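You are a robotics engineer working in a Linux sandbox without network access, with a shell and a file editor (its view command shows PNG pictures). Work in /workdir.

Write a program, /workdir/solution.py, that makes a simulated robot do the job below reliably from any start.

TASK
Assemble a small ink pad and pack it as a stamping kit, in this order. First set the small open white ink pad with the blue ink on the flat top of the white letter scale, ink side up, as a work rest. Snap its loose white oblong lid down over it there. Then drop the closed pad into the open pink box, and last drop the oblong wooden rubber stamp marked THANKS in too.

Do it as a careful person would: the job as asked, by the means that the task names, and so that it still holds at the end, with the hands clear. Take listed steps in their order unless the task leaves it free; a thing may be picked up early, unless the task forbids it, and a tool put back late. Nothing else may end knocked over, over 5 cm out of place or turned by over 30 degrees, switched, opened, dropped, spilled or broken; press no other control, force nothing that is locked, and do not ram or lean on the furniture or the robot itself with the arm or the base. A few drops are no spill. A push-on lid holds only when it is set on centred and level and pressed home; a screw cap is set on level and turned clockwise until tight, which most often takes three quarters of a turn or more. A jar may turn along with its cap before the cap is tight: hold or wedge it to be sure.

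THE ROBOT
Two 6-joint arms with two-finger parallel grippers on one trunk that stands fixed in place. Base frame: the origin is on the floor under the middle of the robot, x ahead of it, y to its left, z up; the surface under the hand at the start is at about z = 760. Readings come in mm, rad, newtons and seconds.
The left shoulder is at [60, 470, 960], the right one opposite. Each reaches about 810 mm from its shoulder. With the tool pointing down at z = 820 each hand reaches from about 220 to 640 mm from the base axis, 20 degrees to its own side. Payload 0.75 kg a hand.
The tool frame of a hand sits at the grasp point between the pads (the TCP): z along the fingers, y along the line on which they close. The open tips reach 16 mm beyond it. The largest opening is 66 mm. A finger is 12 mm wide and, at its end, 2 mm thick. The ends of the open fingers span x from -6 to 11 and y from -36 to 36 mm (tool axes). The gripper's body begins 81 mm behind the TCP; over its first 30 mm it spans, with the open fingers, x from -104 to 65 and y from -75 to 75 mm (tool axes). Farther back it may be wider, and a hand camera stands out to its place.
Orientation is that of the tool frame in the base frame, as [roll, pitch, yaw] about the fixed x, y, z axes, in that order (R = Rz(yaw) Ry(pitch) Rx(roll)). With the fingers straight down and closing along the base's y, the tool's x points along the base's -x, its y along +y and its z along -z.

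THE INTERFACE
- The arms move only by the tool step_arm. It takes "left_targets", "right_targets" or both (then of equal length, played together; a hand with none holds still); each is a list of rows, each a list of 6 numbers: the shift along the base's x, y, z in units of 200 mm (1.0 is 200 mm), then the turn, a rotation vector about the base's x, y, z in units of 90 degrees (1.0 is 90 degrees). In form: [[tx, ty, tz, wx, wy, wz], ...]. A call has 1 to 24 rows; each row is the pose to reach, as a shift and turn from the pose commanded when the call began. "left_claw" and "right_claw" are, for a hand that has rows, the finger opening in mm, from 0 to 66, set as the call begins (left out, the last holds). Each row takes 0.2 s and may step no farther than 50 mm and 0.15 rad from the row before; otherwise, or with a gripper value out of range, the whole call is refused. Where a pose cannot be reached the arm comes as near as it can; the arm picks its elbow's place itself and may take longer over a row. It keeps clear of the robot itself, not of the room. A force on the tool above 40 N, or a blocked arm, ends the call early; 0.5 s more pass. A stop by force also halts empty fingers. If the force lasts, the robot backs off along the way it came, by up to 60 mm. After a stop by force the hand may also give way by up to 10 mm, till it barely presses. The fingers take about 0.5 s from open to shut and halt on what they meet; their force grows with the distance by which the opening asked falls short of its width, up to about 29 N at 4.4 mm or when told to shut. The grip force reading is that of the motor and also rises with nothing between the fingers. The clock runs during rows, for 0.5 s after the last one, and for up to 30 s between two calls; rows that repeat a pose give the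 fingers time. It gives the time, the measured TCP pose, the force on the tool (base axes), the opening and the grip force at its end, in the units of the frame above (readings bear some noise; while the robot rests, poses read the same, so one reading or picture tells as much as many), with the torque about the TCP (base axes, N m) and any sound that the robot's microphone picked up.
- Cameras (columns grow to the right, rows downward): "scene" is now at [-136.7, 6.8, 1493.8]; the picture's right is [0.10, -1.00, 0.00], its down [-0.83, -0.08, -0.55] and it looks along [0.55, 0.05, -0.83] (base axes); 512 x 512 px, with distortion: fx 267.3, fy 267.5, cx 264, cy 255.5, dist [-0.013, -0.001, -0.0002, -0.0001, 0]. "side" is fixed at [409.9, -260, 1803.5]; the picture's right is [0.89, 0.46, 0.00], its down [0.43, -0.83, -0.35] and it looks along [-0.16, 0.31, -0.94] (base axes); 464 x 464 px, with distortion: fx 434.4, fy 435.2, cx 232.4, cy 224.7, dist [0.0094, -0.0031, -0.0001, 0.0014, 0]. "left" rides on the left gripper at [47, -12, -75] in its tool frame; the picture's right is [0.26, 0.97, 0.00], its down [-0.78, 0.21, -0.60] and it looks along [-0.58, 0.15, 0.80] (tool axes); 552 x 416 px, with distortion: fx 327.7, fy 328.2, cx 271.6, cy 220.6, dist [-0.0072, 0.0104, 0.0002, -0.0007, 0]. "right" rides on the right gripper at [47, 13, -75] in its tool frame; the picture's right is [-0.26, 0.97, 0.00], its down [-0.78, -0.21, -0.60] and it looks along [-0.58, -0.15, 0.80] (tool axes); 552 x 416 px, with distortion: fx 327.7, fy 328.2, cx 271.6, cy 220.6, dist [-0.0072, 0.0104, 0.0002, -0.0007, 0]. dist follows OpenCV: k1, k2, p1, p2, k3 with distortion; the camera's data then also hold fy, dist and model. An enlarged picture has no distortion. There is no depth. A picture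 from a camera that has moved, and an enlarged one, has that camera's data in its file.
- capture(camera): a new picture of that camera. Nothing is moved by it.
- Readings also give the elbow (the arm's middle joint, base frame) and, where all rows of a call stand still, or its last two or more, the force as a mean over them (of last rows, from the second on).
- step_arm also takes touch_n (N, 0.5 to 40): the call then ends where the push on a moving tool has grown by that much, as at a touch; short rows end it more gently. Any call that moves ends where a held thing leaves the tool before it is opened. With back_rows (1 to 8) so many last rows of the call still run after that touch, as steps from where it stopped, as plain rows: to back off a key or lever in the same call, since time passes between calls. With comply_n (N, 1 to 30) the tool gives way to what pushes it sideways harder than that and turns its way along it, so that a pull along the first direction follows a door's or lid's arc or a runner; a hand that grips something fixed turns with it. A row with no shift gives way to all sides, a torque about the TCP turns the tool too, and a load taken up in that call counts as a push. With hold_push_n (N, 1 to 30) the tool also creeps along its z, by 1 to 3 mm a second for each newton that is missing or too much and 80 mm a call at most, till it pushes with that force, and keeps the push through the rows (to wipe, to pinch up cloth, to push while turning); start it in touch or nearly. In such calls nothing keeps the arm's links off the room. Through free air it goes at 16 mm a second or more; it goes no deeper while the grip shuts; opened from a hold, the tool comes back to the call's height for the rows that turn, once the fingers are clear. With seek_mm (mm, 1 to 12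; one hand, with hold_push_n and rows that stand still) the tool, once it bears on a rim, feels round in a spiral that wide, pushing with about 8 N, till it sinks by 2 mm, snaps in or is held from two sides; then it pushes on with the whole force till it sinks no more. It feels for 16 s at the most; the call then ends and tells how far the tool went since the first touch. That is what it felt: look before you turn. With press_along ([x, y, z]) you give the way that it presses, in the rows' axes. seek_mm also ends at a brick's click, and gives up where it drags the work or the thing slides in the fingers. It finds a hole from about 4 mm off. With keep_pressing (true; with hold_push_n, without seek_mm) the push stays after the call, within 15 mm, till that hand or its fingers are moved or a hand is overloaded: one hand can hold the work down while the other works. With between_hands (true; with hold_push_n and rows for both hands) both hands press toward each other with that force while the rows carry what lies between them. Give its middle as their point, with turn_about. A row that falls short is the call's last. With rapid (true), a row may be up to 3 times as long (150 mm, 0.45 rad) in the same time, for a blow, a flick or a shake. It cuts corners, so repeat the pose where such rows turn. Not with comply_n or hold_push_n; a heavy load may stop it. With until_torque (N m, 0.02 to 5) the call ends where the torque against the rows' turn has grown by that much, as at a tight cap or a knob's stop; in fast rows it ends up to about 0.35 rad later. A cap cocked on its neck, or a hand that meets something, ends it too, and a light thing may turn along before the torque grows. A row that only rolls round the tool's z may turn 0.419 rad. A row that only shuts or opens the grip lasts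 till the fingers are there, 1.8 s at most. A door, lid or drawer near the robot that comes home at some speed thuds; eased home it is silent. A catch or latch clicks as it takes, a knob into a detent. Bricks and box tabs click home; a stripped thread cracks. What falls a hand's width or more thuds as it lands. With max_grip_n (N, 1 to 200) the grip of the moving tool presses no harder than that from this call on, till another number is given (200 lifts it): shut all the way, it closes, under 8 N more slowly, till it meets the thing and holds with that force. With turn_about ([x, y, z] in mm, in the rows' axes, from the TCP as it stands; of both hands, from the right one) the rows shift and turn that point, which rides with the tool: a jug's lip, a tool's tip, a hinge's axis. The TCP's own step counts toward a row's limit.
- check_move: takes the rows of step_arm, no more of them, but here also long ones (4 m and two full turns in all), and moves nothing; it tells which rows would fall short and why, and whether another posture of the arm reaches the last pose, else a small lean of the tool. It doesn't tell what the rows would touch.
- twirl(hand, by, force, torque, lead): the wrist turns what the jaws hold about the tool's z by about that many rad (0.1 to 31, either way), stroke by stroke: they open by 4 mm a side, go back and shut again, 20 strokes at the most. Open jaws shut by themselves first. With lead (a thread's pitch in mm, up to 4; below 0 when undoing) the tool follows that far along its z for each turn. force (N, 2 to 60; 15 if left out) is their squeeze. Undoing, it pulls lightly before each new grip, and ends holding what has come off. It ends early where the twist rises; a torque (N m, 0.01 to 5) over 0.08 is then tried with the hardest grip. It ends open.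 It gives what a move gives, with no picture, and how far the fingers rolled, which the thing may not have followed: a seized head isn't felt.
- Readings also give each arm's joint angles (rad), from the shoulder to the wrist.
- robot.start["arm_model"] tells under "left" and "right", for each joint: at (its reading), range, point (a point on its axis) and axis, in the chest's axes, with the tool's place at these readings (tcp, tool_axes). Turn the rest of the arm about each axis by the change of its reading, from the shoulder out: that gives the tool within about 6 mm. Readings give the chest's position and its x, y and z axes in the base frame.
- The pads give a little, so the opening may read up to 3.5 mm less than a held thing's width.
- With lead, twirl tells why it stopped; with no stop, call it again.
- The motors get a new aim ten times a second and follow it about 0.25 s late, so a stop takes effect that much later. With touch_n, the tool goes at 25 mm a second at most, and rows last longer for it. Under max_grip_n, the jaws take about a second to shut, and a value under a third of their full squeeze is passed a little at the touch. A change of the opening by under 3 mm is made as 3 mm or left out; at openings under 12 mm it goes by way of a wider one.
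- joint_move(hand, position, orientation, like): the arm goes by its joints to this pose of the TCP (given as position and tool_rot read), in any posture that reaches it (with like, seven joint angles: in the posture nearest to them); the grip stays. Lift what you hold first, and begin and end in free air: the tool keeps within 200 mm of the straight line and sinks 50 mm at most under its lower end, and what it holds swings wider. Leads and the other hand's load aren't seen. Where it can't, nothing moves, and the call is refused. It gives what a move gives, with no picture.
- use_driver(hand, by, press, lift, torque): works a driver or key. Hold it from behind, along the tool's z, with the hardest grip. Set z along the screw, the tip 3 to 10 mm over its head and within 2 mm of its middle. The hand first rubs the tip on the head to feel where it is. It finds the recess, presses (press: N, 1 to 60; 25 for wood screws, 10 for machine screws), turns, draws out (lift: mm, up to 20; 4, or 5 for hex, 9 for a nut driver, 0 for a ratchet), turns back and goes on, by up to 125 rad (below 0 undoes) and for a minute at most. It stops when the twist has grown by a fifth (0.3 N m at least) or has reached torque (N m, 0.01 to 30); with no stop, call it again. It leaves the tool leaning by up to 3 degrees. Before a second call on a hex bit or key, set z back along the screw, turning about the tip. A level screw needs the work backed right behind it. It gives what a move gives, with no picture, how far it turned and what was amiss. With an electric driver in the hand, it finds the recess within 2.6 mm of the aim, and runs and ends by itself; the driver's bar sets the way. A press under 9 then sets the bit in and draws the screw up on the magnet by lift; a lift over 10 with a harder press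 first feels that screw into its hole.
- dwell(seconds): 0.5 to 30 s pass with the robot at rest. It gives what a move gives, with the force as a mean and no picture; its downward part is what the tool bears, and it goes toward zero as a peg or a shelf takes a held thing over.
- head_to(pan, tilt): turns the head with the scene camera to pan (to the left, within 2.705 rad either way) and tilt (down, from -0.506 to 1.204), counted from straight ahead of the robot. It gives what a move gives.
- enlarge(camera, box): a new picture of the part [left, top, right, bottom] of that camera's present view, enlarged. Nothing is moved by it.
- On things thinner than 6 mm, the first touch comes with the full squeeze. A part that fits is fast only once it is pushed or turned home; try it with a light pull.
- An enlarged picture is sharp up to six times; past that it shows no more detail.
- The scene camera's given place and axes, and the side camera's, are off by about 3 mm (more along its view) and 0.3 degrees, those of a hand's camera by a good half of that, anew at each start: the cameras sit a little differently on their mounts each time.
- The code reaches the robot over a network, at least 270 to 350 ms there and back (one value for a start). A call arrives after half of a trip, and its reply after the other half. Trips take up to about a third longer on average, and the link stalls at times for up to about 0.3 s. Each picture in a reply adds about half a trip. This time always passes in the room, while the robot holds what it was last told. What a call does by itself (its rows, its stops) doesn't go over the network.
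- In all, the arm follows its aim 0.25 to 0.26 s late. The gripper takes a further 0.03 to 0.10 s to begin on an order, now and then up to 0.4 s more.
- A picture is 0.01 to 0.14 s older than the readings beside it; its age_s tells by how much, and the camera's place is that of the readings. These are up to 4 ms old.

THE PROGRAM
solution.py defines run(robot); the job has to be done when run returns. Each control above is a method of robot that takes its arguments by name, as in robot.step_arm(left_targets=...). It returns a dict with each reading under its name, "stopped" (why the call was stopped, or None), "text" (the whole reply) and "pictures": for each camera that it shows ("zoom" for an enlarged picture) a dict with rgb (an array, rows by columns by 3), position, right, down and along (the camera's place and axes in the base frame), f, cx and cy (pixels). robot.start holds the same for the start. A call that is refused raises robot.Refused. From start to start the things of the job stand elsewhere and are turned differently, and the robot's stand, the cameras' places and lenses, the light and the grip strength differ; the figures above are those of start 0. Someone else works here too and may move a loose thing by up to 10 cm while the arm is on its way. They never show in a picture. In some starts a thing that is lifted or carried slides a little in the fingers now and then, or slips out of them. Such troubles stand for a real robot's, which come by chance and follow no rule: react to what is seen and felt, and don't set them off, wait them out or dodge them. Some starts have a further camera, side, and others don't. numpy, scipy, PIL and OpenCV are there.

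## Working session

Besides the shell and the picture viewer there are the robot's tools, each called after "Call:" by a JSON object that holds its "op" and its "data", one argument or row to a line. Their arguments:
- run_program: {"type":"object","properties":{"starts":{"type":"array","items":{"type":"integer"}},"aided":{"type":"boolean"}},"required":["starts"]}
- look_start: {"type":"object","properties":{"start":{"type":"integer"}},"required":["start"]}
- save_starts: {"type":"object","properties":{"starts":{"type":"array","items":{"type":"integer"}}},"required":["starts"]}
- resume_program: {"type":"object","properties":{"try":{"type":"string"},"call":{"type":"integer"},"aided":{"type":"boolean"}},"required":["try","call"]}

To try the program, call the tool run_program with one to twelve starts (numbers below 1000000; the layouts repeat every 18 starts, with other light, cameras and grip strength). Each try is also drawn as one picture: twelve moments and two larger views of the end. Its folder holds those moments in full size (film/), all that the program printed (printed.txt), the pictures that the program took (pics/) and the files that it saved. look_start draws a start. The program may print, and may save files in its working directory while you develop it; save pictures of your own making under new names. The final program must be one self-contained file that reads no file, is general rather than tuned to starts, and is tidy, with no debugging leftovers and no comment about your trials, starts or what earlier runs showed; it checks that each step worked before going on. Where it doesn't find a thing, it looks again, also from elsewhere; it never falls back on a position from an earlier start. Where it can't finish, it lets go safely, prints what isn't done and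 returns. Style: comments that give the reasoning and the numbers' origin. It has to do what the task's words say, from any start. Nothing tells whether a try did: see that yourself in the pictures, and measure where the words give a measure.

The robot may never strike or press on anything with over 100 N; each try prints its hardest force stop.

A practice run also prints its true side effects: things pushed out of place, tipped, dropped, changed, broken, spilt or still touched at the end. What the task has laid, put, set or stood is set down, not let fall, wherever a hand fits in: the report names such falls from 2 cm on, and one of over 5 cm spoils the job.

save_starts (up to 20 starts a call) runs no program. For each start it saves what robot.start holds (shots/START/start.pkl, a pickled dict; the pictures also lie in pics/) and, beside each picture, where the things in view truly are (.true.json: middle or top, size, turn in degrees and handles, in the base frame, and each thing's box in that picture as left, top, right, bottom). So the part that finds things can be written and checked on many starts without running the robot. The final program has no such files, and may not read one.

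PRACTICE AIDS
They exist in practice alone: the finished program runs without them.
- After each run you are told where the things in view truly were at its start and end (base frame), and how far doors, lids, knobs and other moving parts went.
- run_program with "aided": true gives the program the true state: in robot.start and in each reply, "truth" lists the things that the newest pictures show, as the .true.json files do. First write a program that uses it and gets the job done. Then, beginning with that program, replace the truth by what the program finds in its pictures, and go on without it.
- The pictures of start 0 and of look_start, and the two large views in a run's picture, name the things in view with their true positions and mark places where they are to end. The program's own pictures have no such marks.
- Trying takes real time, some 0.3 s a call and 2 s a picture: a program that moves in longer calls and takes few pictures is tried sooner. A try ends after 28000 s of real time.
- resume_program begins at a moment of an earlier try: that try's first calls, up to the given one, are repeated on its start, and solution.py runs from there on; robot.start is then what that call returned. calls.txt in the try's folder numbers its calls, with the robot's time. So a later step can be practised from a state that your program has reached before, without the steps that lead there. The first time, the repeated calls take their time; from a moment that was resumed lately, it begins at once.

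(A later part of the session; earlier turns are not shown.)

```bash
cd /workdir && cat src/d_bench.py
```

```text
# ---------------------------------------------------------------------------
# Planning: the table and the things on it form one relief. A hand whose
# points all lie above it can also come and go straight from above.
# ---------------------------------------------------------------------------

OPEN = 54.0                          # 7 mm to spare on either side of the pad
NARROW = 14.0                        # both fingertips fit on a thing's top, whichever way it lies
SEATED = 5.6                         # the snapped lid's rim above the pad's underside
FLOOR, WALL = 4.0, 3.5               # of the box
STAND_X, STAND_Z = 195.0, 835.0      # front edge of the plate that bears the arms, measured in pictures
REACH = 562.0                        # stretched farther, friction alone reads near the 40 N stop
DROP = 38.0                          # the highest fall into the box; the hand does not fit in much deeper


def plate(xs, ys, z):
    """Points all over a rectangle, too close for the box's wall and its margins to pass between them."""
    xs, ys = (np.linspace(a, b, int(abs(b - a) / 12) + 2) for a, b in (xs, ys))
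    return np.array(list(itertools.product(xs, ys, [z])))


def hand(opening):
    """The gripper in the tool's frame, measured in pictures: rail, camera and bracket (4 mm to spare), then fingers."""
    parts = [plate((-38, 30), (-76, 76), -70), plate((42, 64), (-26, 26), -65), plate((-108, -62), (-21, 21), -88)]
    parts += [outline(90, 90, z) for z in range(-110, -251, -20)]        # the wrist comes low in a steep lean
    for z in np.arange(16, -70, -10):
        back, front, thick = (np.interp(z, (-50, -35, 0, 16), sizes)
                              for sizes in ((-28, -21, -7, -1.6), (27, 22, 12, 8.5), (29, 29, 10, 2)))
        parts += [plate((back, front), (side * opening / 2, side * (opening / 2 + thick)), z) for side in (1, -1)]
    return np.vstack(parts)


def leaning(roll, pitch, yaw):
    """A turn by these degrees: first about z, then y, then x."""
    return frame(turn=(roll * DEG, 0, 0)) @ frame(turn=(0, pitch * DEG, 0)) @ frame(turn=(0, 0, yaw * DEG))


class Thing:
    def __init__(self, name, model, size, tips=None, squeeze=200):
        self.name, self.model, self.size = name, model, np.array(size, float)
        self.models = [model]        # all ways in which it may show; model is the one last seen
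        self.tips = tips             # how high above its underside the fingertips take it
        self.squeeze = squeeze       # with at most so many newtons
        self.least_width = size[1]   # that the fingers may find
        self.underside = plate(*np.outer(self.size[:2], (-0.5, 0.5)), 0)
        self.pose = None             # where it was last seen or let go
        self.surveyed = False        # whether that pose comes fresh from the head camera

    def covers(self, points, margin=0.0):
        return np.all(np.abs(apply(inverse(self.pose), points)[..., :2]) < self.size[:2] / 2 + margin, axis=-1)

    def like(self, pose, other):
        """Of the poses that look the same as this one, the one turned most like the other."""
        poses = [pose @ leaning(0, 0, turn) for turn in range(0, 360, 360 // self.model.turns)]
        return pose if other is None else max(poses, key=lambda pose: pose[:3, 0] @ other[:3, 0])

    def around(self, pose, margin):
        return apply(pose, np.vstack([outline(*self.size[:2] + 2 * margin, z) for z in (0, self.size[2])]))


class Bench:
    """The things of the job, and the tool poses that handle them. A plan is None where there is none."""

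    def __init__(self):
        # Sizes measured in pictures. Deep grips leave room for a slide in the fingers;
        # the full squeeze across the closed pad's seam can pop its lid.
        self.pad = Thing("ink pad", Felt(), (67, 39, 13), tips=1)
        self.lid = Thing("lid", Label(12), (68, 39, 12), tips=3)
        self.closed = Thing("closed pad", Label(12 + SEATED), (68, 39, 12 + SEATED), tips=3, squeeze=12)
        self.stamp = Thing("stamp", Block(), (62, 34, 25), tips=9)
        self.box = Thing("box", Carton(), (131, 131, 97))
        self.scale = Thing("scale", Panel(), (220, 170, 18))
        self.tools = Thing("blending tools", Handles(), (80, 44, 75))            # the two within reach
        self.things = [self.pad, self.lid, self.closed, self.stamp, self.box, self.scale, self.tools]
        self.view = None             # the head's whole picture, with both hands parked
        self.reach, self.drop = REACH, DROP
        self.failed = []             # tool poses of grips that came to nothing

    def ease(self):
        """Allow more where no plan was found; a straight arm would be 606 mm long."""
        self.reach, self.drop = min(self.reach + 10, 582), self.drop + 9
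        self.tools.size[:2] *= 0.9

    def shut(self, pose):
        """From now on pad and lid are one thing."""
        self.closed.pose, self.pad.pose, self.lid.pose = self.resting(self.closed, pose), None, None
        del self.pad.models[1:], self.lid.models[1:]

    def unshut(self):
        """The lid has come off: it may still lie on the pad, or either may have fallen."""
        if self.closed.pose is not None:
            self.pad.pose, self.lid.pose, self.closed.pose = self.closed.pose, self.closed.pose, None
        self.fell(self.pad)
        self.fell(self.lid)

    def fell(self, thing):
        """It may have turned over, and then looks different."""
        if thing is self.stamp:
            thing.models, thing.size[2], thing.least_width = [Tumbled()], 34, 25
        else:
            backs = {self.pad: Shell(7, 11.5), self.lid: Label(0.5, upside_down=True), self.closed: Shell(2.5, 16)}
            thing.models[1:] = [backs[thing]]

    def to_turn(self, thing):
        """Whether a thing lies upside down, and that matters."""
        return thing.model.upside_down and thing is not self.closed

    @staticmethod
    def in_front(pose):
        """Whether a pose is on the near part of the table; the craft supplies lie behind it."""
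        return 170 < pose[0, 3] < 620 and abs(pose[1, 3]) < 680

    def pan(self):
        """The middle of the scale's 146 x 140 mm pan, which lies behind the display."""
        return self.scale.pose @ frame((18, 0, self.scale.size[2]))

    def on_scale(self, thing):
        return (thing.pose is not None and self.scale.pose is not None and tilt_of(thing.pose) < 8 * DEG
                and np.all(np.abs(apply(inverse(self.pan()) @ thing.pose, thing.underside)[:, :2]) < 68))

    def on_pad(self, pose):
        return pose is not None and self.pad.pose is not None and apart(pose, self.pad.pose) < 25

    def blocks_pan(self, pose):
        return pose is not None and apart(pose, self.pan()) < 85

    def in_box(self, thing):
        return thing.pose is not None and self.box.pose is not None and self.box.covers(thing.pose[:3, 3], -10)

    def resting(self, thing, pose):
        """The pose set level on the table, the scale or the box's floor."""
        z = TABLE_Z
        for base, height in ((self.scale, self.scale.size[2]), (self.box, FLOOR)):
            if thing.tips is not None and base.pose is not None and base.covers(pose[:3, 3]):
                z = TABLE_Z + height
        if thing is self.lid and self.on_pad(pose):
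            z += SEATED
        return lying(*pose[:2, 3], z, yaw_of(pose))

    def sighted(self, thing, pose):
        """Note what the head camera saw; what lies in the box goes along with it."""
        pose = thing.like(pose, thing.pose)
        if thing is self.box and thing.pose is not None and self.in_box(self.closed):
            self.closed.pose = pose @ inverse(thing.pose) @ self.closed.pose
        thing.pose, thing.surveyed = pose, True

    def relief(self, points, margin, without):
        """The height of whatever stands under or within the margin of each point."""
        level = np.where(points[:, 0] < STAND_X + margin, STAND_Z, TABLE_Z)
        for thing in self.things:
            if thing.pose is not None and thing not in without:
                top = thing.pose[2, 3] + thing.size[2]
                if thing is self.box:
                    top = np.where(thing.covers(points, -WALL - margin), TABLE_Z + FLOOR, top)
                if thing is self.scale:          # nothing may come near its button
                    top += 8 * (np.hypot(*(apply(inverse(thing.pose), points)[:, :2] - Panel.tare).T) < 12 + margin)
                level = np.where(thing.covers(points, margin), np.maximum(level, top), level)
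        return level

    def vacant(self, thing, place, points, margin):
        """Whether these points of a thing would all lie on one flat top at this place."""
        return np.all(np.abs(self.relief(apply(place, points), margin, [thing]) - place[2, 3]) < 1)

    def headroom(self, pose, body, margin, without):
        points = apply(pose, body)
        return np.min(points[:, 2] - self.relief(points, margin, without))

    @staticmethod
    def body(arm, opening):
        """The hand and what it holds, in the tool's frame."""
        return np.vstack([hand(opening)] + ([apply(arm.grip, arm.held.underside)] if arm.held else []))

    def rate(self, arm, pose, body, without, most_lift, margin=5.0):
        """Raise a tool pose until it is clear. Returns its cost, which counts like mm of lift, and the pose."""
        if arm.stretch(pose) > self.reach + 10:
            return np.inf, pose
        lift = max(0.0, -self.headroom(pose, body, margin, without))
        pose = shifted(pose, (0, 0, lift))
        stretch = arm.stretch(pose)
        if lift > most_lift or stretch > self.reach:
            return np.inf, pose
        twist = abs((yaw_of(pose) - arm.bearing(pose)) % (2 * np.pi) - np.pi)      # of the last joint
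        return lift + max(0.0, stretch - 520) / 4 + twist ** 2, pose

    @staticmethod
    def cheapest(arm, offers):
        """Of (cost, pose) pairs, the cheapest pose that the arm reaches, also from above."""
        for cost, pose in sorted(offers, key=lambda offer: offer[0]):
            if cost < np.inf and all(arm.at_ease(shifted(pose, (0, 0, up))) for up in (0, 60)):
                return pose
        return None

    def grips(self, arm, thing, pose, rolls=(0, -4, 4, -8, 8), alongs=(0, -8, 8, -16, 16)):
        """Ways to take a thing across its width. Leaning along its length adds reach and does not spoil the grip.

        What is to be turned over is best taken with the hand leaning all the way against that turn.
        """
        body = hand(OPEN)
        for flip, pitch, roll, along in itertools.product((0, 180), range(-40, 41, 8), rolls, alongs):
            tool = pose @ leaning(0, 0, flip) @ frame((along, 0, thing.tips)) @ leaning(roll, pitch, 0) @ DOWN
            cost, tool = self.rate(arm, tool, body, [thing], 5)
            cost += 2 * (40 - pitch) if self.to_turn(thing) else abs(pitch) / 2
            yield cost + 4 * abs(roll) + abs(along), tool

    def plan_grip(self, arm, thing):
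        """What has failed is not repeated: from another side there may be less glare or more room."""
        def repeats(tool):
            return sum(apart(tool, other) < 25 and np.linalg.norm(difference(tool, other)[3:]) < 12 * DEG
                       for other in self.failed)

        offers = self.grips(arm, thing, thing.pose)
        return self.cheapest(arm, [(cost + 30 * repeats(tool), tool) for cost, tool in offers])

    def plan_touch(self, arm, thing):
        """Both fingertips on the middle of a thing's top."""
        top, body, offers = frame(apply(thing.pose, (0, 0, thing.size[2]))), hand(NARROW), []
        for pitch, yaw in itertools.product(range(-45, 46, 15), range(0, 360, 20)):
            cost, tool = self.rate(arm, top @ leaning(0, 0, yaw) @ leaning(0, pitch, 0) @ DOWN, body, [thing], 12, 4)
            offers.append((cost + abs(pitch) / 2, tool))
        return self.cheapest(arm, offers)

    def plan_drag(self, arms, thing):
        """The shortest shift to a free spot where a hand gets at the thing, not toward the table's edge or the back."""
        x, y, z = thing.pose[:3, 3]
        for distance, angle in itertools.product((20, 35, 50, 70, 100, 130), np.arange(0, 360, 20) * DEG):
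            way = distance * np.array([np.cos(angle), np.sin(angle), 0])
            place = self.resting(thing, shifted(thing.pose, way))
            swept = np.vstack([apply(thing.pose, thing.underside) + way * part for part in (0.4, 0.7, 1)])
            if (min(x, 310) <= place[0, 3] <= max(x, 510) and self.relief(swept, 0, [thing]).max() < z + 3
                    and self.vacant(thing, place, thing.underside, 10)
                    and any(self.cheapest(arm, self.grips(arm, thing, place, [0], [0])) is not None for arm in arms)):
                return way
        return None

    def plan_set(self, arm, pose, without=()):
        """Bring the held thing to this pose, either way round."""
        body, without = self.body(arm, OPEN), [arm.held, *without]
        tools = [pose @ leaning(0, 0, flip) @ inverse(arm.grip) for flip in (0, 180)]
        return self.cheapest(arm, [self.rate(arm, tool, body, without, 6) for tool in tools])

    def plan_rest(self, arm):
        """The pad goes to the middle of the pan, in line with the arm, which then leans in its own plane."""
        return self.plan_set(arm, lying(*self.pan()[:3, 3], arm.bearing(self.pan())))

    def plan_seat(self, arm, slack=0.0):
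        """A straight push needs the lid gripped in the middle and nearly upright, the tips clear of the pad's base."""
        tips = inverse(arm.grip) @ inverse(DOWN)
        if max(tilt_of(tips) / DEG - 20, abs(tips[0, 3]) - 7, 0.8 + 5 * tilt_of(tips) - tips[2, 3]) > slack:
            return None
        return self.plan_set(arm, self.pad.pose @ frame((0, 0, SEATED)), [self.pad])

    def plan_release(self, arm):
        """Low in the box and, so that both things lie on its floor, to one side.

        The hand is nearly as wide as the box; only by leaning do its tips get off the middle.
        """
        thing, offers = arm.held, []
        body = self.body(arm, thing.size[1] + 6)
        for wall, aside, along in itertools.product(range(0, 360, 90), (0, 12, 17, 21, 25), (0, -14, 14)):
            place = self.box.pose @ leaning(0, 0, wall) @ frame((along, aside, FLOOR))
            if thing is self.closed and aside < 21:
                continue
            crowded = thing is not self.closed and self.closed.covers(apply(place, thing.underside), 2).any()
            for roll, pitch, flip in itertools.product((0, 6, 11, 15, 19), (0, -10, 10, -20, 20), (0, 180)):
                tool = place @ leaning(roll, pitch, flip) @ inverse(arm.grip)
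                cost, tool = self.rate(arm, tool, body, [thing], self.drop)
                offers.append((cost + 50 * crowded + (roll + abs(pitch) + abs(along)) / 3, tool))
        return self.cheapest(arm, offers)

    def spots(self, arm):
        """Bare, flat places for the held thing, with their cost: those near by and off the table's edge are best."""
        thing, patch = arm.held, plate((-54, 54), (-38, 38), 0)
        for x, y, yaw in itertools.product(range(260, 521, 20), range(-260, 401, 20), range(0, 180, 20)):
            place = self.resting(thing, lying(x, y, 0, yaw * DEG))
            if (not (thing is self.lid and self.blocks_pan(place))
                    and self.vacant(thing, place, patch, 0) and self.view.bare(apply(place, patch))):
                for flip in (0, 180):
                    yield apart(place, arm.pose) / 30 + max(0, 320 - x) / 2, place @ leaning(0, 0, flip)

    def plan_handover(self, giver, taker):
        """Set the held thing down where the taker gets the best grip on it."""
        thing, body, offers = giver.held, self.body(giver, OPEN), []
        for price, place in self.spots(giver):
            cost, tool = self.rate(giver, place @ inverse(giver.grip), body, [thing], 4, 12)
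            if cost < np.inf:
                offers.append((price + cost + 2 * min(c for c, _ in self.grips(taker, thing, place, [0], [0])), tool))
        return self.cheapest(giver, offers)

    def plan_turn(self, arm):
        """Hold the thing on end just above a spot, 25 degrees past upright: from 10 degrees on it tips over."""
        body, offers = self.body(arm, OPEN), []
        tipped = frame((0, 0, 40)) @ leaning(0, 115 * np.sign(arm.grip[0, 0]), 0) @ inverse(arm.grip)
        for price, place in self.spots(arm):
            cost, tool = self.rate(arm, place @ tipped, body, [arm.held], 12, 25)
            # The wrist stays off the craft supplies and off the robot's body.
            if apply(tool, (0, 0, -250))[0] < 500 and arm.stretch(tool) > 300:
                offers.append((price + cost, tool))
        return self.cheapest(arm, offers)
```

```bash
cd /workdir && cat src/a_geometry.py src/c_arm.py
```

```text
"""Assemble a small ink pad on the letter scale, then pack it and the stamp in the pink box.

The head camera tells where the things lie. The arms' readings are off by more than the
lid's fit allows, so before each grip and before the snap the hand's own camera measures
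the thing against the fingers. What a hand cannot place well from its grip, it sets down
on a bare spot, where it or the other hand takes it anew.

Lengths are in mm and angles in rad unless stated. The things' sizes were measured in
pictures, and each colour threshold lies between the thing's value and the table's.
"""

import itertools
import re

import cv2
import numpy as np
from scipy.ndimage import gaussian_filter1d, map_coordinates, maximum_filter1d
from scipy.spatial.transform import Rotation

# ---------------------------------------------------------------------------
# Poses are 4 x 4 matrices in mm. A thing's frame has its origin in the middle
# of its underside, x along its length and z up.
# ---------------------------------------------------------------------------

TABLE_Z = 760.0                      # from the robot's description
DEG = np.pi / 180


def frame(shift=(0, 0, 0), turn=(0, 0, 0)):
    """The pose with this shift and this rotation vector or matrix."""
    pose = np.eye(4)
    turn = np.asarray(turn, float)
    pose[:3, :3] = turn if turn.ndim == 2 else cv2.Rodrigues(turn)[0]
    pose[:3, 3] = shift
    return pose


def lying(x, y, z, yaw):
    return frame((x, y, z), (0, 0, yaw))


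def inverse(pose):
    return frame(-pose[:3, :3].T @ pose[:3, 3], pose[:3, :3].T)


def apply(pose, points):
    return np.asarray(points, float) @ pose[:3, :3].T + pose[:3, 3]


def shifted(pose, by):
    """The pose moved along the base axes."""
    return frame(by) @ pose


def difference(a, b):
    """Shift and rotation vector, in base axes, that take pose b to pose a."""
    return np.r_[a[:3, 3] - b[:3, 3], Rotation.from_matrix(a[:3, :3] @ b[:3, :3].T).as_rotvec()]


def nudged(pose, step):
    """The counterpart of difference: nudged(b, difference(a, b)) is a."""
    return frame(pose[:3, 3] + step[:3], frame(turn=step[3:])[:3, :3] @ pose[:3, :3])


def yaw_of(pose):
    return np.arctan2(pose[1, 0], pose[0, 0])


def tilt_of(pose):
    return np.arccos(np.clip(pose[2, 2], -1, 1))


def levelled(pose):
    return lying(*pose[:3, 3], yaw_of(pose))


def apart(a, b):
    """Distance of two poses as seen from above."""
    return np.hypot(*(a[:2, 3] - b[:2, 3]))


def outline(length, width, z, radius=0.0, middle=(0, 0)):
    """Points round a level rectangle with rounded corners, counter-clockwise."""
    points = []
    for quarter, (sx, sy) in enumerate([(1, 1), (-1, 1), (-1, -1), (1, -1)]):
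        for angle in (quarter + np.linspace(0, 1, 4 if radius else 1)) * np.pi / 2:
            points.append((middle[0] + sx * (length / 2 - radius) + radius * np.cos(angle),
                           middle[1] + sy * (width / 2 - radius) + radius * np.sin(angle), z))
    return np.array(points)


# ---------------------------------------------------------------------------
# Moving: the joints are soft and stick, and their readings are off. Each arm
# learns how far it trails its orders and, from its camera, where it truly is.
# ---------------------------------------------------------------------------

# The tool with its fingers down, in a frame between the very tips.
DOWN = frame(turn=(0, np.pi, 0)) @ frame((-3.5, 0, -16))


class Setback(Exception):
    """A step did not work; the robot clears its hands, looks again and retries."""


def photograph(robot, camera, view=None, points=None):
    """A new picture, enlarged round the points if given; view is a whole one with the camera's present pose."""
    if points is None:
        return Picture(robot.capture(camera=camera)["pictures"][camera])
    pixels = view.project(points)
    low, high = pixels.min(axis=0), pixels.max(axis=0)
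    half = view.size / 2 * np.clip(np.max((high - low) / view.size), 1 / 6, 1)       # sharp up to six times
    middle = np.clip((low + high) / 2, half, view.size - half)
    box = [int(round(edge)) for edge in np.r_[middle - half, middle + half]]
    return Picture(robot.enlarge(camera=camera, box=box)["pictures"]["zoom"])


class Arm:
    JOINTS = [0, 1, 3, 4, 5, 6]      # the third of the seven readings is a dummy
    ROW_MM, ROW_RAD = 25.0, 0.104    # of the tool, and of all joints together: about half a row's limit
    STIFFNESS = np.array([43, 265, 227, 10, 37, 10.4])       # N m per rad, from torque readings against lag
    DOUBT = np.repeat([0.03, 4.0], [6, 3])                   # usual size of the offsets below (rad, mm)

    def __init__(self, robot, side, sounds):
        self.robot, self.side = robot, side
        self.sounds = sounds                     # the lid's snaps and pops; both arms add to this list
        self.sign = 1 if side == "left" else -1
        model = robot.start["arm_model"][side]
        chest = frame(robot.start["chest position"], np.transpose(robot.start["chest axes"]))
        self.model_joints = np.array(model["at"])[self.JOINTS]
        tool_axes = Rotation.from_matrix(np.transpose(model["tool_axes"])).as_matrix()
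        self.model_tool = chest @ frame(model["tcp"], tool_axes)
        self.limits = np.array(model["range"])[self.JOINTS].T
        self.pivots = apply(chest, np.array(model["point"])[self.JOINTS])
        self.axes = np.array(model["axis"])[self.JOINTS] @ chest[:3, :3].T
        self.axes /= np.linalg.norm(self.axes, axis=1)[:, None]
        self.shoulder = self.pivots[1]
        self.offsets = np.zeros(9)               # of the six joints from their readings, and of the head camera's place
        self.trail = np.zeros((2, 6))            # learnt part of the lag, for joints going down and up
        self.way = np.ones(6, int)               # 1 where a joint last went up, else 0
        self.note(robot.start)
        self.order = self.joints                 # the joint angles last ordered
        self.view = Picture(robot.start["pictures"][side])
        self.mount = inverse(self.read) @ self.view.pose
        self.mount_checked = self.parked = False
        self.held, self.grip = None, None        # the thing in the hand, and its pose in the tool's frame

    def note(self, reply):
        def value(name):
            return np.array(reply[f"{self.side}_{name}"], float)

        self.reply = reply
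        self.read = frame(value("position"), Rotation.from_euler("xyz", value("tool_rot")).as_matrix())
        self.joints = self.solve(self.read, value("joint angles")[self.JOINTS])      # finer than their readings
        self.opening = float(value("gripper_width"))
        self.noises = re.findall("snap|pop", " ".join(re.findall("heard:.*", reply["text"])))
        self.sounds += self.noises

    def bearing(self, pose):
        """The direction from the shoulder to a pose."""
        return np.arctan2(*(pose[:2, 3] - self.shoulder[:2])[::-1])

    def pose_at(self, joints):
        """Where the tool truly is at these readings."""
        return shifted(self.forward(joints + self.offsets[:6])[0], self.offsets[6:])

    @property
    def pose(self):
        return self.pose_at(self.joints)

    def calibrate(self, pose):
        """Take this as the tool's true pose by the least change of the offsets, unless it is too far off to be so."""
        most = (14, 14, 8, 4, 4, 5) if self.offsets.any() else (25, 25, 15, 10, 10, 12)      # mm and degrees
        if np.any(np.abs(difference(pose, self.pose)) > most * np.repeat([1, DEG], 3)):
            return False
        for _ in range(3):
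            slopes = np.c_[self.forward(self.joints + self.offsets[:6])[1], np.eye(6, 3)] * self.DOUBT
            self.offsets += self.DOUBT * (np.linalg.pinv(slopes) @ difference(pose, self.pose))
        return True

    def forward(self, joints):
        """The tool's pose as it would be read at these joint angles, and its Jacobian."""
        moved, axes, pivots = np.eye(4), [], []
        for axis, pivot, angle in zip(self.axes, self.pivots, joints - self.model_joints):
            axes.append(moved[:3, :3] @ axis)
            pivots.append(apply(moved, pivot))
            turn = cv2.Rodrigues(axis * angle)[0]
            moved = moved @ frame(pivot - turn @ pivot, turn)
        pose = moved @ self.model_tool
        return pose, np.c_[np.cross(axes, pose[:3, 3] - pivots), axes].T

    def solve(self, read, joints):
        """The joint angles near the given ones at which this pose is read, or None."""
        weights = np.repeat([1, 200], 3)         # the hand is 200 mm long
        for _ in range(40):
            pose, jacobian = self.forward(joints)
            miss = weights * difference(read, pose)
            if np.abs(miss).max() < 0.01:
                return joints
            slopes = weights[:, None] * jacobian
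            step = np.linalg.solve(slopes.T @ slopes + np.eye(6), slopes.T @ miss)
            joints = joints + step * min(1, 0.4 / np.abs(step).max())
        return None

    def posture(self, pose):
        """The joints' readings at a true pose, elbow up and fingers down; None if the arm is too short."""
        pose = shifted(pose, -self.offsets[6:])
        joints = np.array([-self.bearing(pose), 0.5, 1.5, 0, 1.15, 0])
        for _ in range(2):                       # the last joint's angle is found apart: it may be half a turn away
            rest = self.forward(joints)[0][:3, :3].T @ pose[:3, :3]
            joints[5] -= np.arctan2(rest[1, 0], rest[0, 0])
        joints = self.solve(pose, joints)
        return None if joints is None else (joints - self.offsets[:6] + np.pi) % (2 * np.pi) - np.pi

    def at_ease(self, pose):
        """Whether a pose keeps the joints off their ends and the wrist bent; straight, it would have to spin."""
        joints, (low, high) = self.posture(pose), self.limits
        return joints is not None and joints[4] > 0.4 and np.all((joints > low + 0.06) & (joints < high - 0.06))

    def stretch(self, pose):
        """Distance from the shoulder to the wrist, which lies 200 mm behind the TCP."""
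        return np.linalg.norm(apply(pose, (0, 0, -200)) - self.shoulder)

    def path(self, *poses):
        """Joint angles along straight lines; the tool turns as the joints would, so none passes its limit."""
        path = [self.joints]
        for pose in poses:
            start, end = path[-1], self.posture(pose)
            if end is None:
                raise Setback(f"the {self.side} hand cannot reach {pose[:3, 3].round()}")
            here, there = (self.forward(joints)[0][:3, 3] for joints in (start, end))
            count = int(max(np.linalg.norm(there - here) / self.ROW_MM, np.abs(end - start).sum() / self.ROW_RAD)) + 1
            for part in np.arange(1, count + 1) / count:
                between = start + part * (end - start)
                exact = self.solve(frame(here + part * (there - here), self.forward(between)[0][:3, :3]), between)
                path.append(between if exact is None else exact)
        return path

    def lag(self, joints):
        """Reading less order: the shoulder and elbow sag, and every joint trails by its friction (rad)."""
        reach = np.hypot(*(self.forward(joints)[0][:2, 3] - self.shoulder[:2]))
        sag = np.array([0, 0.052 * reach, 4, 0, 2, 0]) / 1000
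        friction = np.array([2.5, 6 + 0.025 * reach, 5, 2.5, 2.2, 6]) / 1000
        return sag + friction * (1 - 2 * self.way) + self.trail[self.way, np.arange(6)]

    def send(self, orders, **options):
        """Order these joint angles, one after the other, as rows of step_arm."""
        steps, self.parked = [], False
        for last, order in zip([self.order, *orders], orders):       # taking up the friction can make a row too long
            way = difference(self.forward(order)[0], self.forward(last)[0]).reshape(2, 3)
            count = int(max(*np.linalg.norm(way, axis=1) / (40, 0.12), np.abs(order - last).sum() / 0.14)) + 1
            steps += [last + (order - last) * (k + 1) / count for k in range(count)]
        while steps:
            start = self.forward(self.order)[0]
            rows = [difference(self.forward(order)[0], start) / np.repeat([200, np.pi / 2], 3) for order in steps[:24]]
            self.note(self.robot.step_arm(**{f"{self.side}_targets": [row.tolist() for row in rows]}, **options))
            self.order, steps = steps[len(rows) - 1], steps[len(rows):]
            if self.reply["stopped"]:
                self.order = self.joints         # a stop makes the measured pose the commanded one
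                raise Setback(f"the {self.side} hand {self.reply['stopped']}")
            if "out of reach" in self.reply["text"]:
                self.order = self.joints - self.lag(self.joints)
                raise Setback(f"the {self.side} hand fell short")
            if self.noises[-1:] == ["pop"]:
                raise Setback("the lid has popped off")

    def follow(self, path):
        """Order each joint ahead of the path by as much as it will lag."""
        orders = []
        for last, joints in zip(path, path[1:]):
            self.way = np.where(np.abs(joints - last) > 0.001, joints > last, self.way).astype(int)
            orders.append(joints - self.lag(joints))
        self.send(orders + orders[-1:])

    def move(self, goal, within=3.0, via=()):
        """Go to a true pose in free air, then correct until the tool is within so many mm of it."""
        for _ in range(4):
            path, via = self.path(*via, goal), ()
            self.follow(path)
            self.trail[self.way, np.arange(6)] += np.clip(0.8 * (self.joints - path[-1]), -0.01, 0.01)
            self.trail = np.clip(self.trail, -0.02, 0.02)
            if np.linalg.norm(difference(goal, self.pose)[:3]) < within:
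                return

    def lower(self, goal, heights):
        """Aim at these heights over a pose until the tool is there or blocked; returns how high it has stayed."""
        for height in heights:
            self.follow(self.path(shifted(goal, (0, 0, height))))
            reached = self.pose[2, 3] - goal[2, 3]
            if reached < 1.5 or reached > height + 7:                # friction alone holds it back by 4 mm at most
                break
        return reached

    def press(self, forces):
        """Push down with these forces in turn until a snap has been heard, then ease off.

        Ordering each joint as far as it gives keeps the tool from tilting.
        """
        eased, give = self.order, self.forward(self.joints)[1][:3].T @ (0, 0, -0.001) / self.STIFFNESS
        for newtons in forces:
            if self.sounds[-1:] != ["snap"]:
                self.send([eased + newtons * give] * 3)
        self.send([eased] * 2)

    def jump(self, goal):
        """Go by joint_move, in free air. Unlike step_arm it orders a known pose."""
        order = self.posture(goal)
        pose = self.forward(order)[0]
        self.note(self.robot.joint_move(hand=self.side, position=pose[:3, 3].tolist(),
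                                        orientation=Rotation.from_matrix(pose[:3, :3]).as_euler("xyz").tolist(),
                                        like=np.insert(order, 2, 0).tolist()))
        self.order, self.parked = order, True

    def fingers(self, opening, newtons=200):
        self.send([self.order] * 3, max_grip_n=newtons, **{f"{self.side}_claw": float(opening)})

    def holding(self):
        """Whether the opening fits the thing in the hand; it may read 3.5 mm under its width."""
        return self.held is not None and self.held.least_width - 4.5 < self.opening < self.held.size[1] + 2.5

    def picture(self, points=None):
        self.view.pose = self.pose @ self.mount
        picture = photograph(self.robot, self.side, self.view, points)
        picture.pose = self.view.pose
        return picture

    def check_mount(self):
        """The camera sits some mm off its given place; the fingertips in its picture tell by how much."""
        if not self.mount_checked:
            fits = Fingers(self.opening).find(self.picture(), None, np.repeat([5, 0.003], 3), [self.pose])
            if fits:
                self.mount, self.mount_checked = inverse(fits[0]) @ self.pose @ self.mount, True
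```

```bash
cd /workdir && ls runs/043* | head -30; ls runs/043*/ | head; cat lg.sh; sed -n 1,60p pk.py
```

```text
runs/043_start186:
calls.txt
film
film.png
log.txt
pics
printed.txt
solution.py

runs/043_start187:
calls.txt
film
film.png
log.txt
pics
printed.txt
solution.py

runs/043_start188:
calls.txt
film
film.png
log.txt
pics
printed.txt
solution.py

runs/043_start189:
calls.txt
film
runs/043_start186/:
calls.txt
film
film.png
log.txt
pics
printed.txt
solution.py

runs/043_start187/:
#!/bin/bash
# lg.sh run pattern-from [n]
sed -n "/$2/,\$p" runs/$1/log.txt | grep -v "glance.*True\|fingers\|  move" | sed 's/\.0 t0\.0//; s/  */ /g; s/\[ /[/g' | cut -c1-210 | head -${3:-30}
"pk.py run call... -> picture files of these calls"
import sys,glob,os
def files(run):
    calls=[int(l.split()[0]) for l in open(f'/workdir/runs/{run}/calls.txt') if l.split()[-1] in('capture','enlarge')]
    fs=sorted((f for f in glob.glob(f'/workdir/runs/{run}/pics/*.png') if not os.path.basename(f).startswith('000')),key=lambda f:int(os.path.basename(f).split('_')[0]))
    return dict(zip(calls,fs))
if __name__=='__main__':
    F=files(sys.argv[1]); print(*[F[int(c)] for c in sys.argv[2:]])
```

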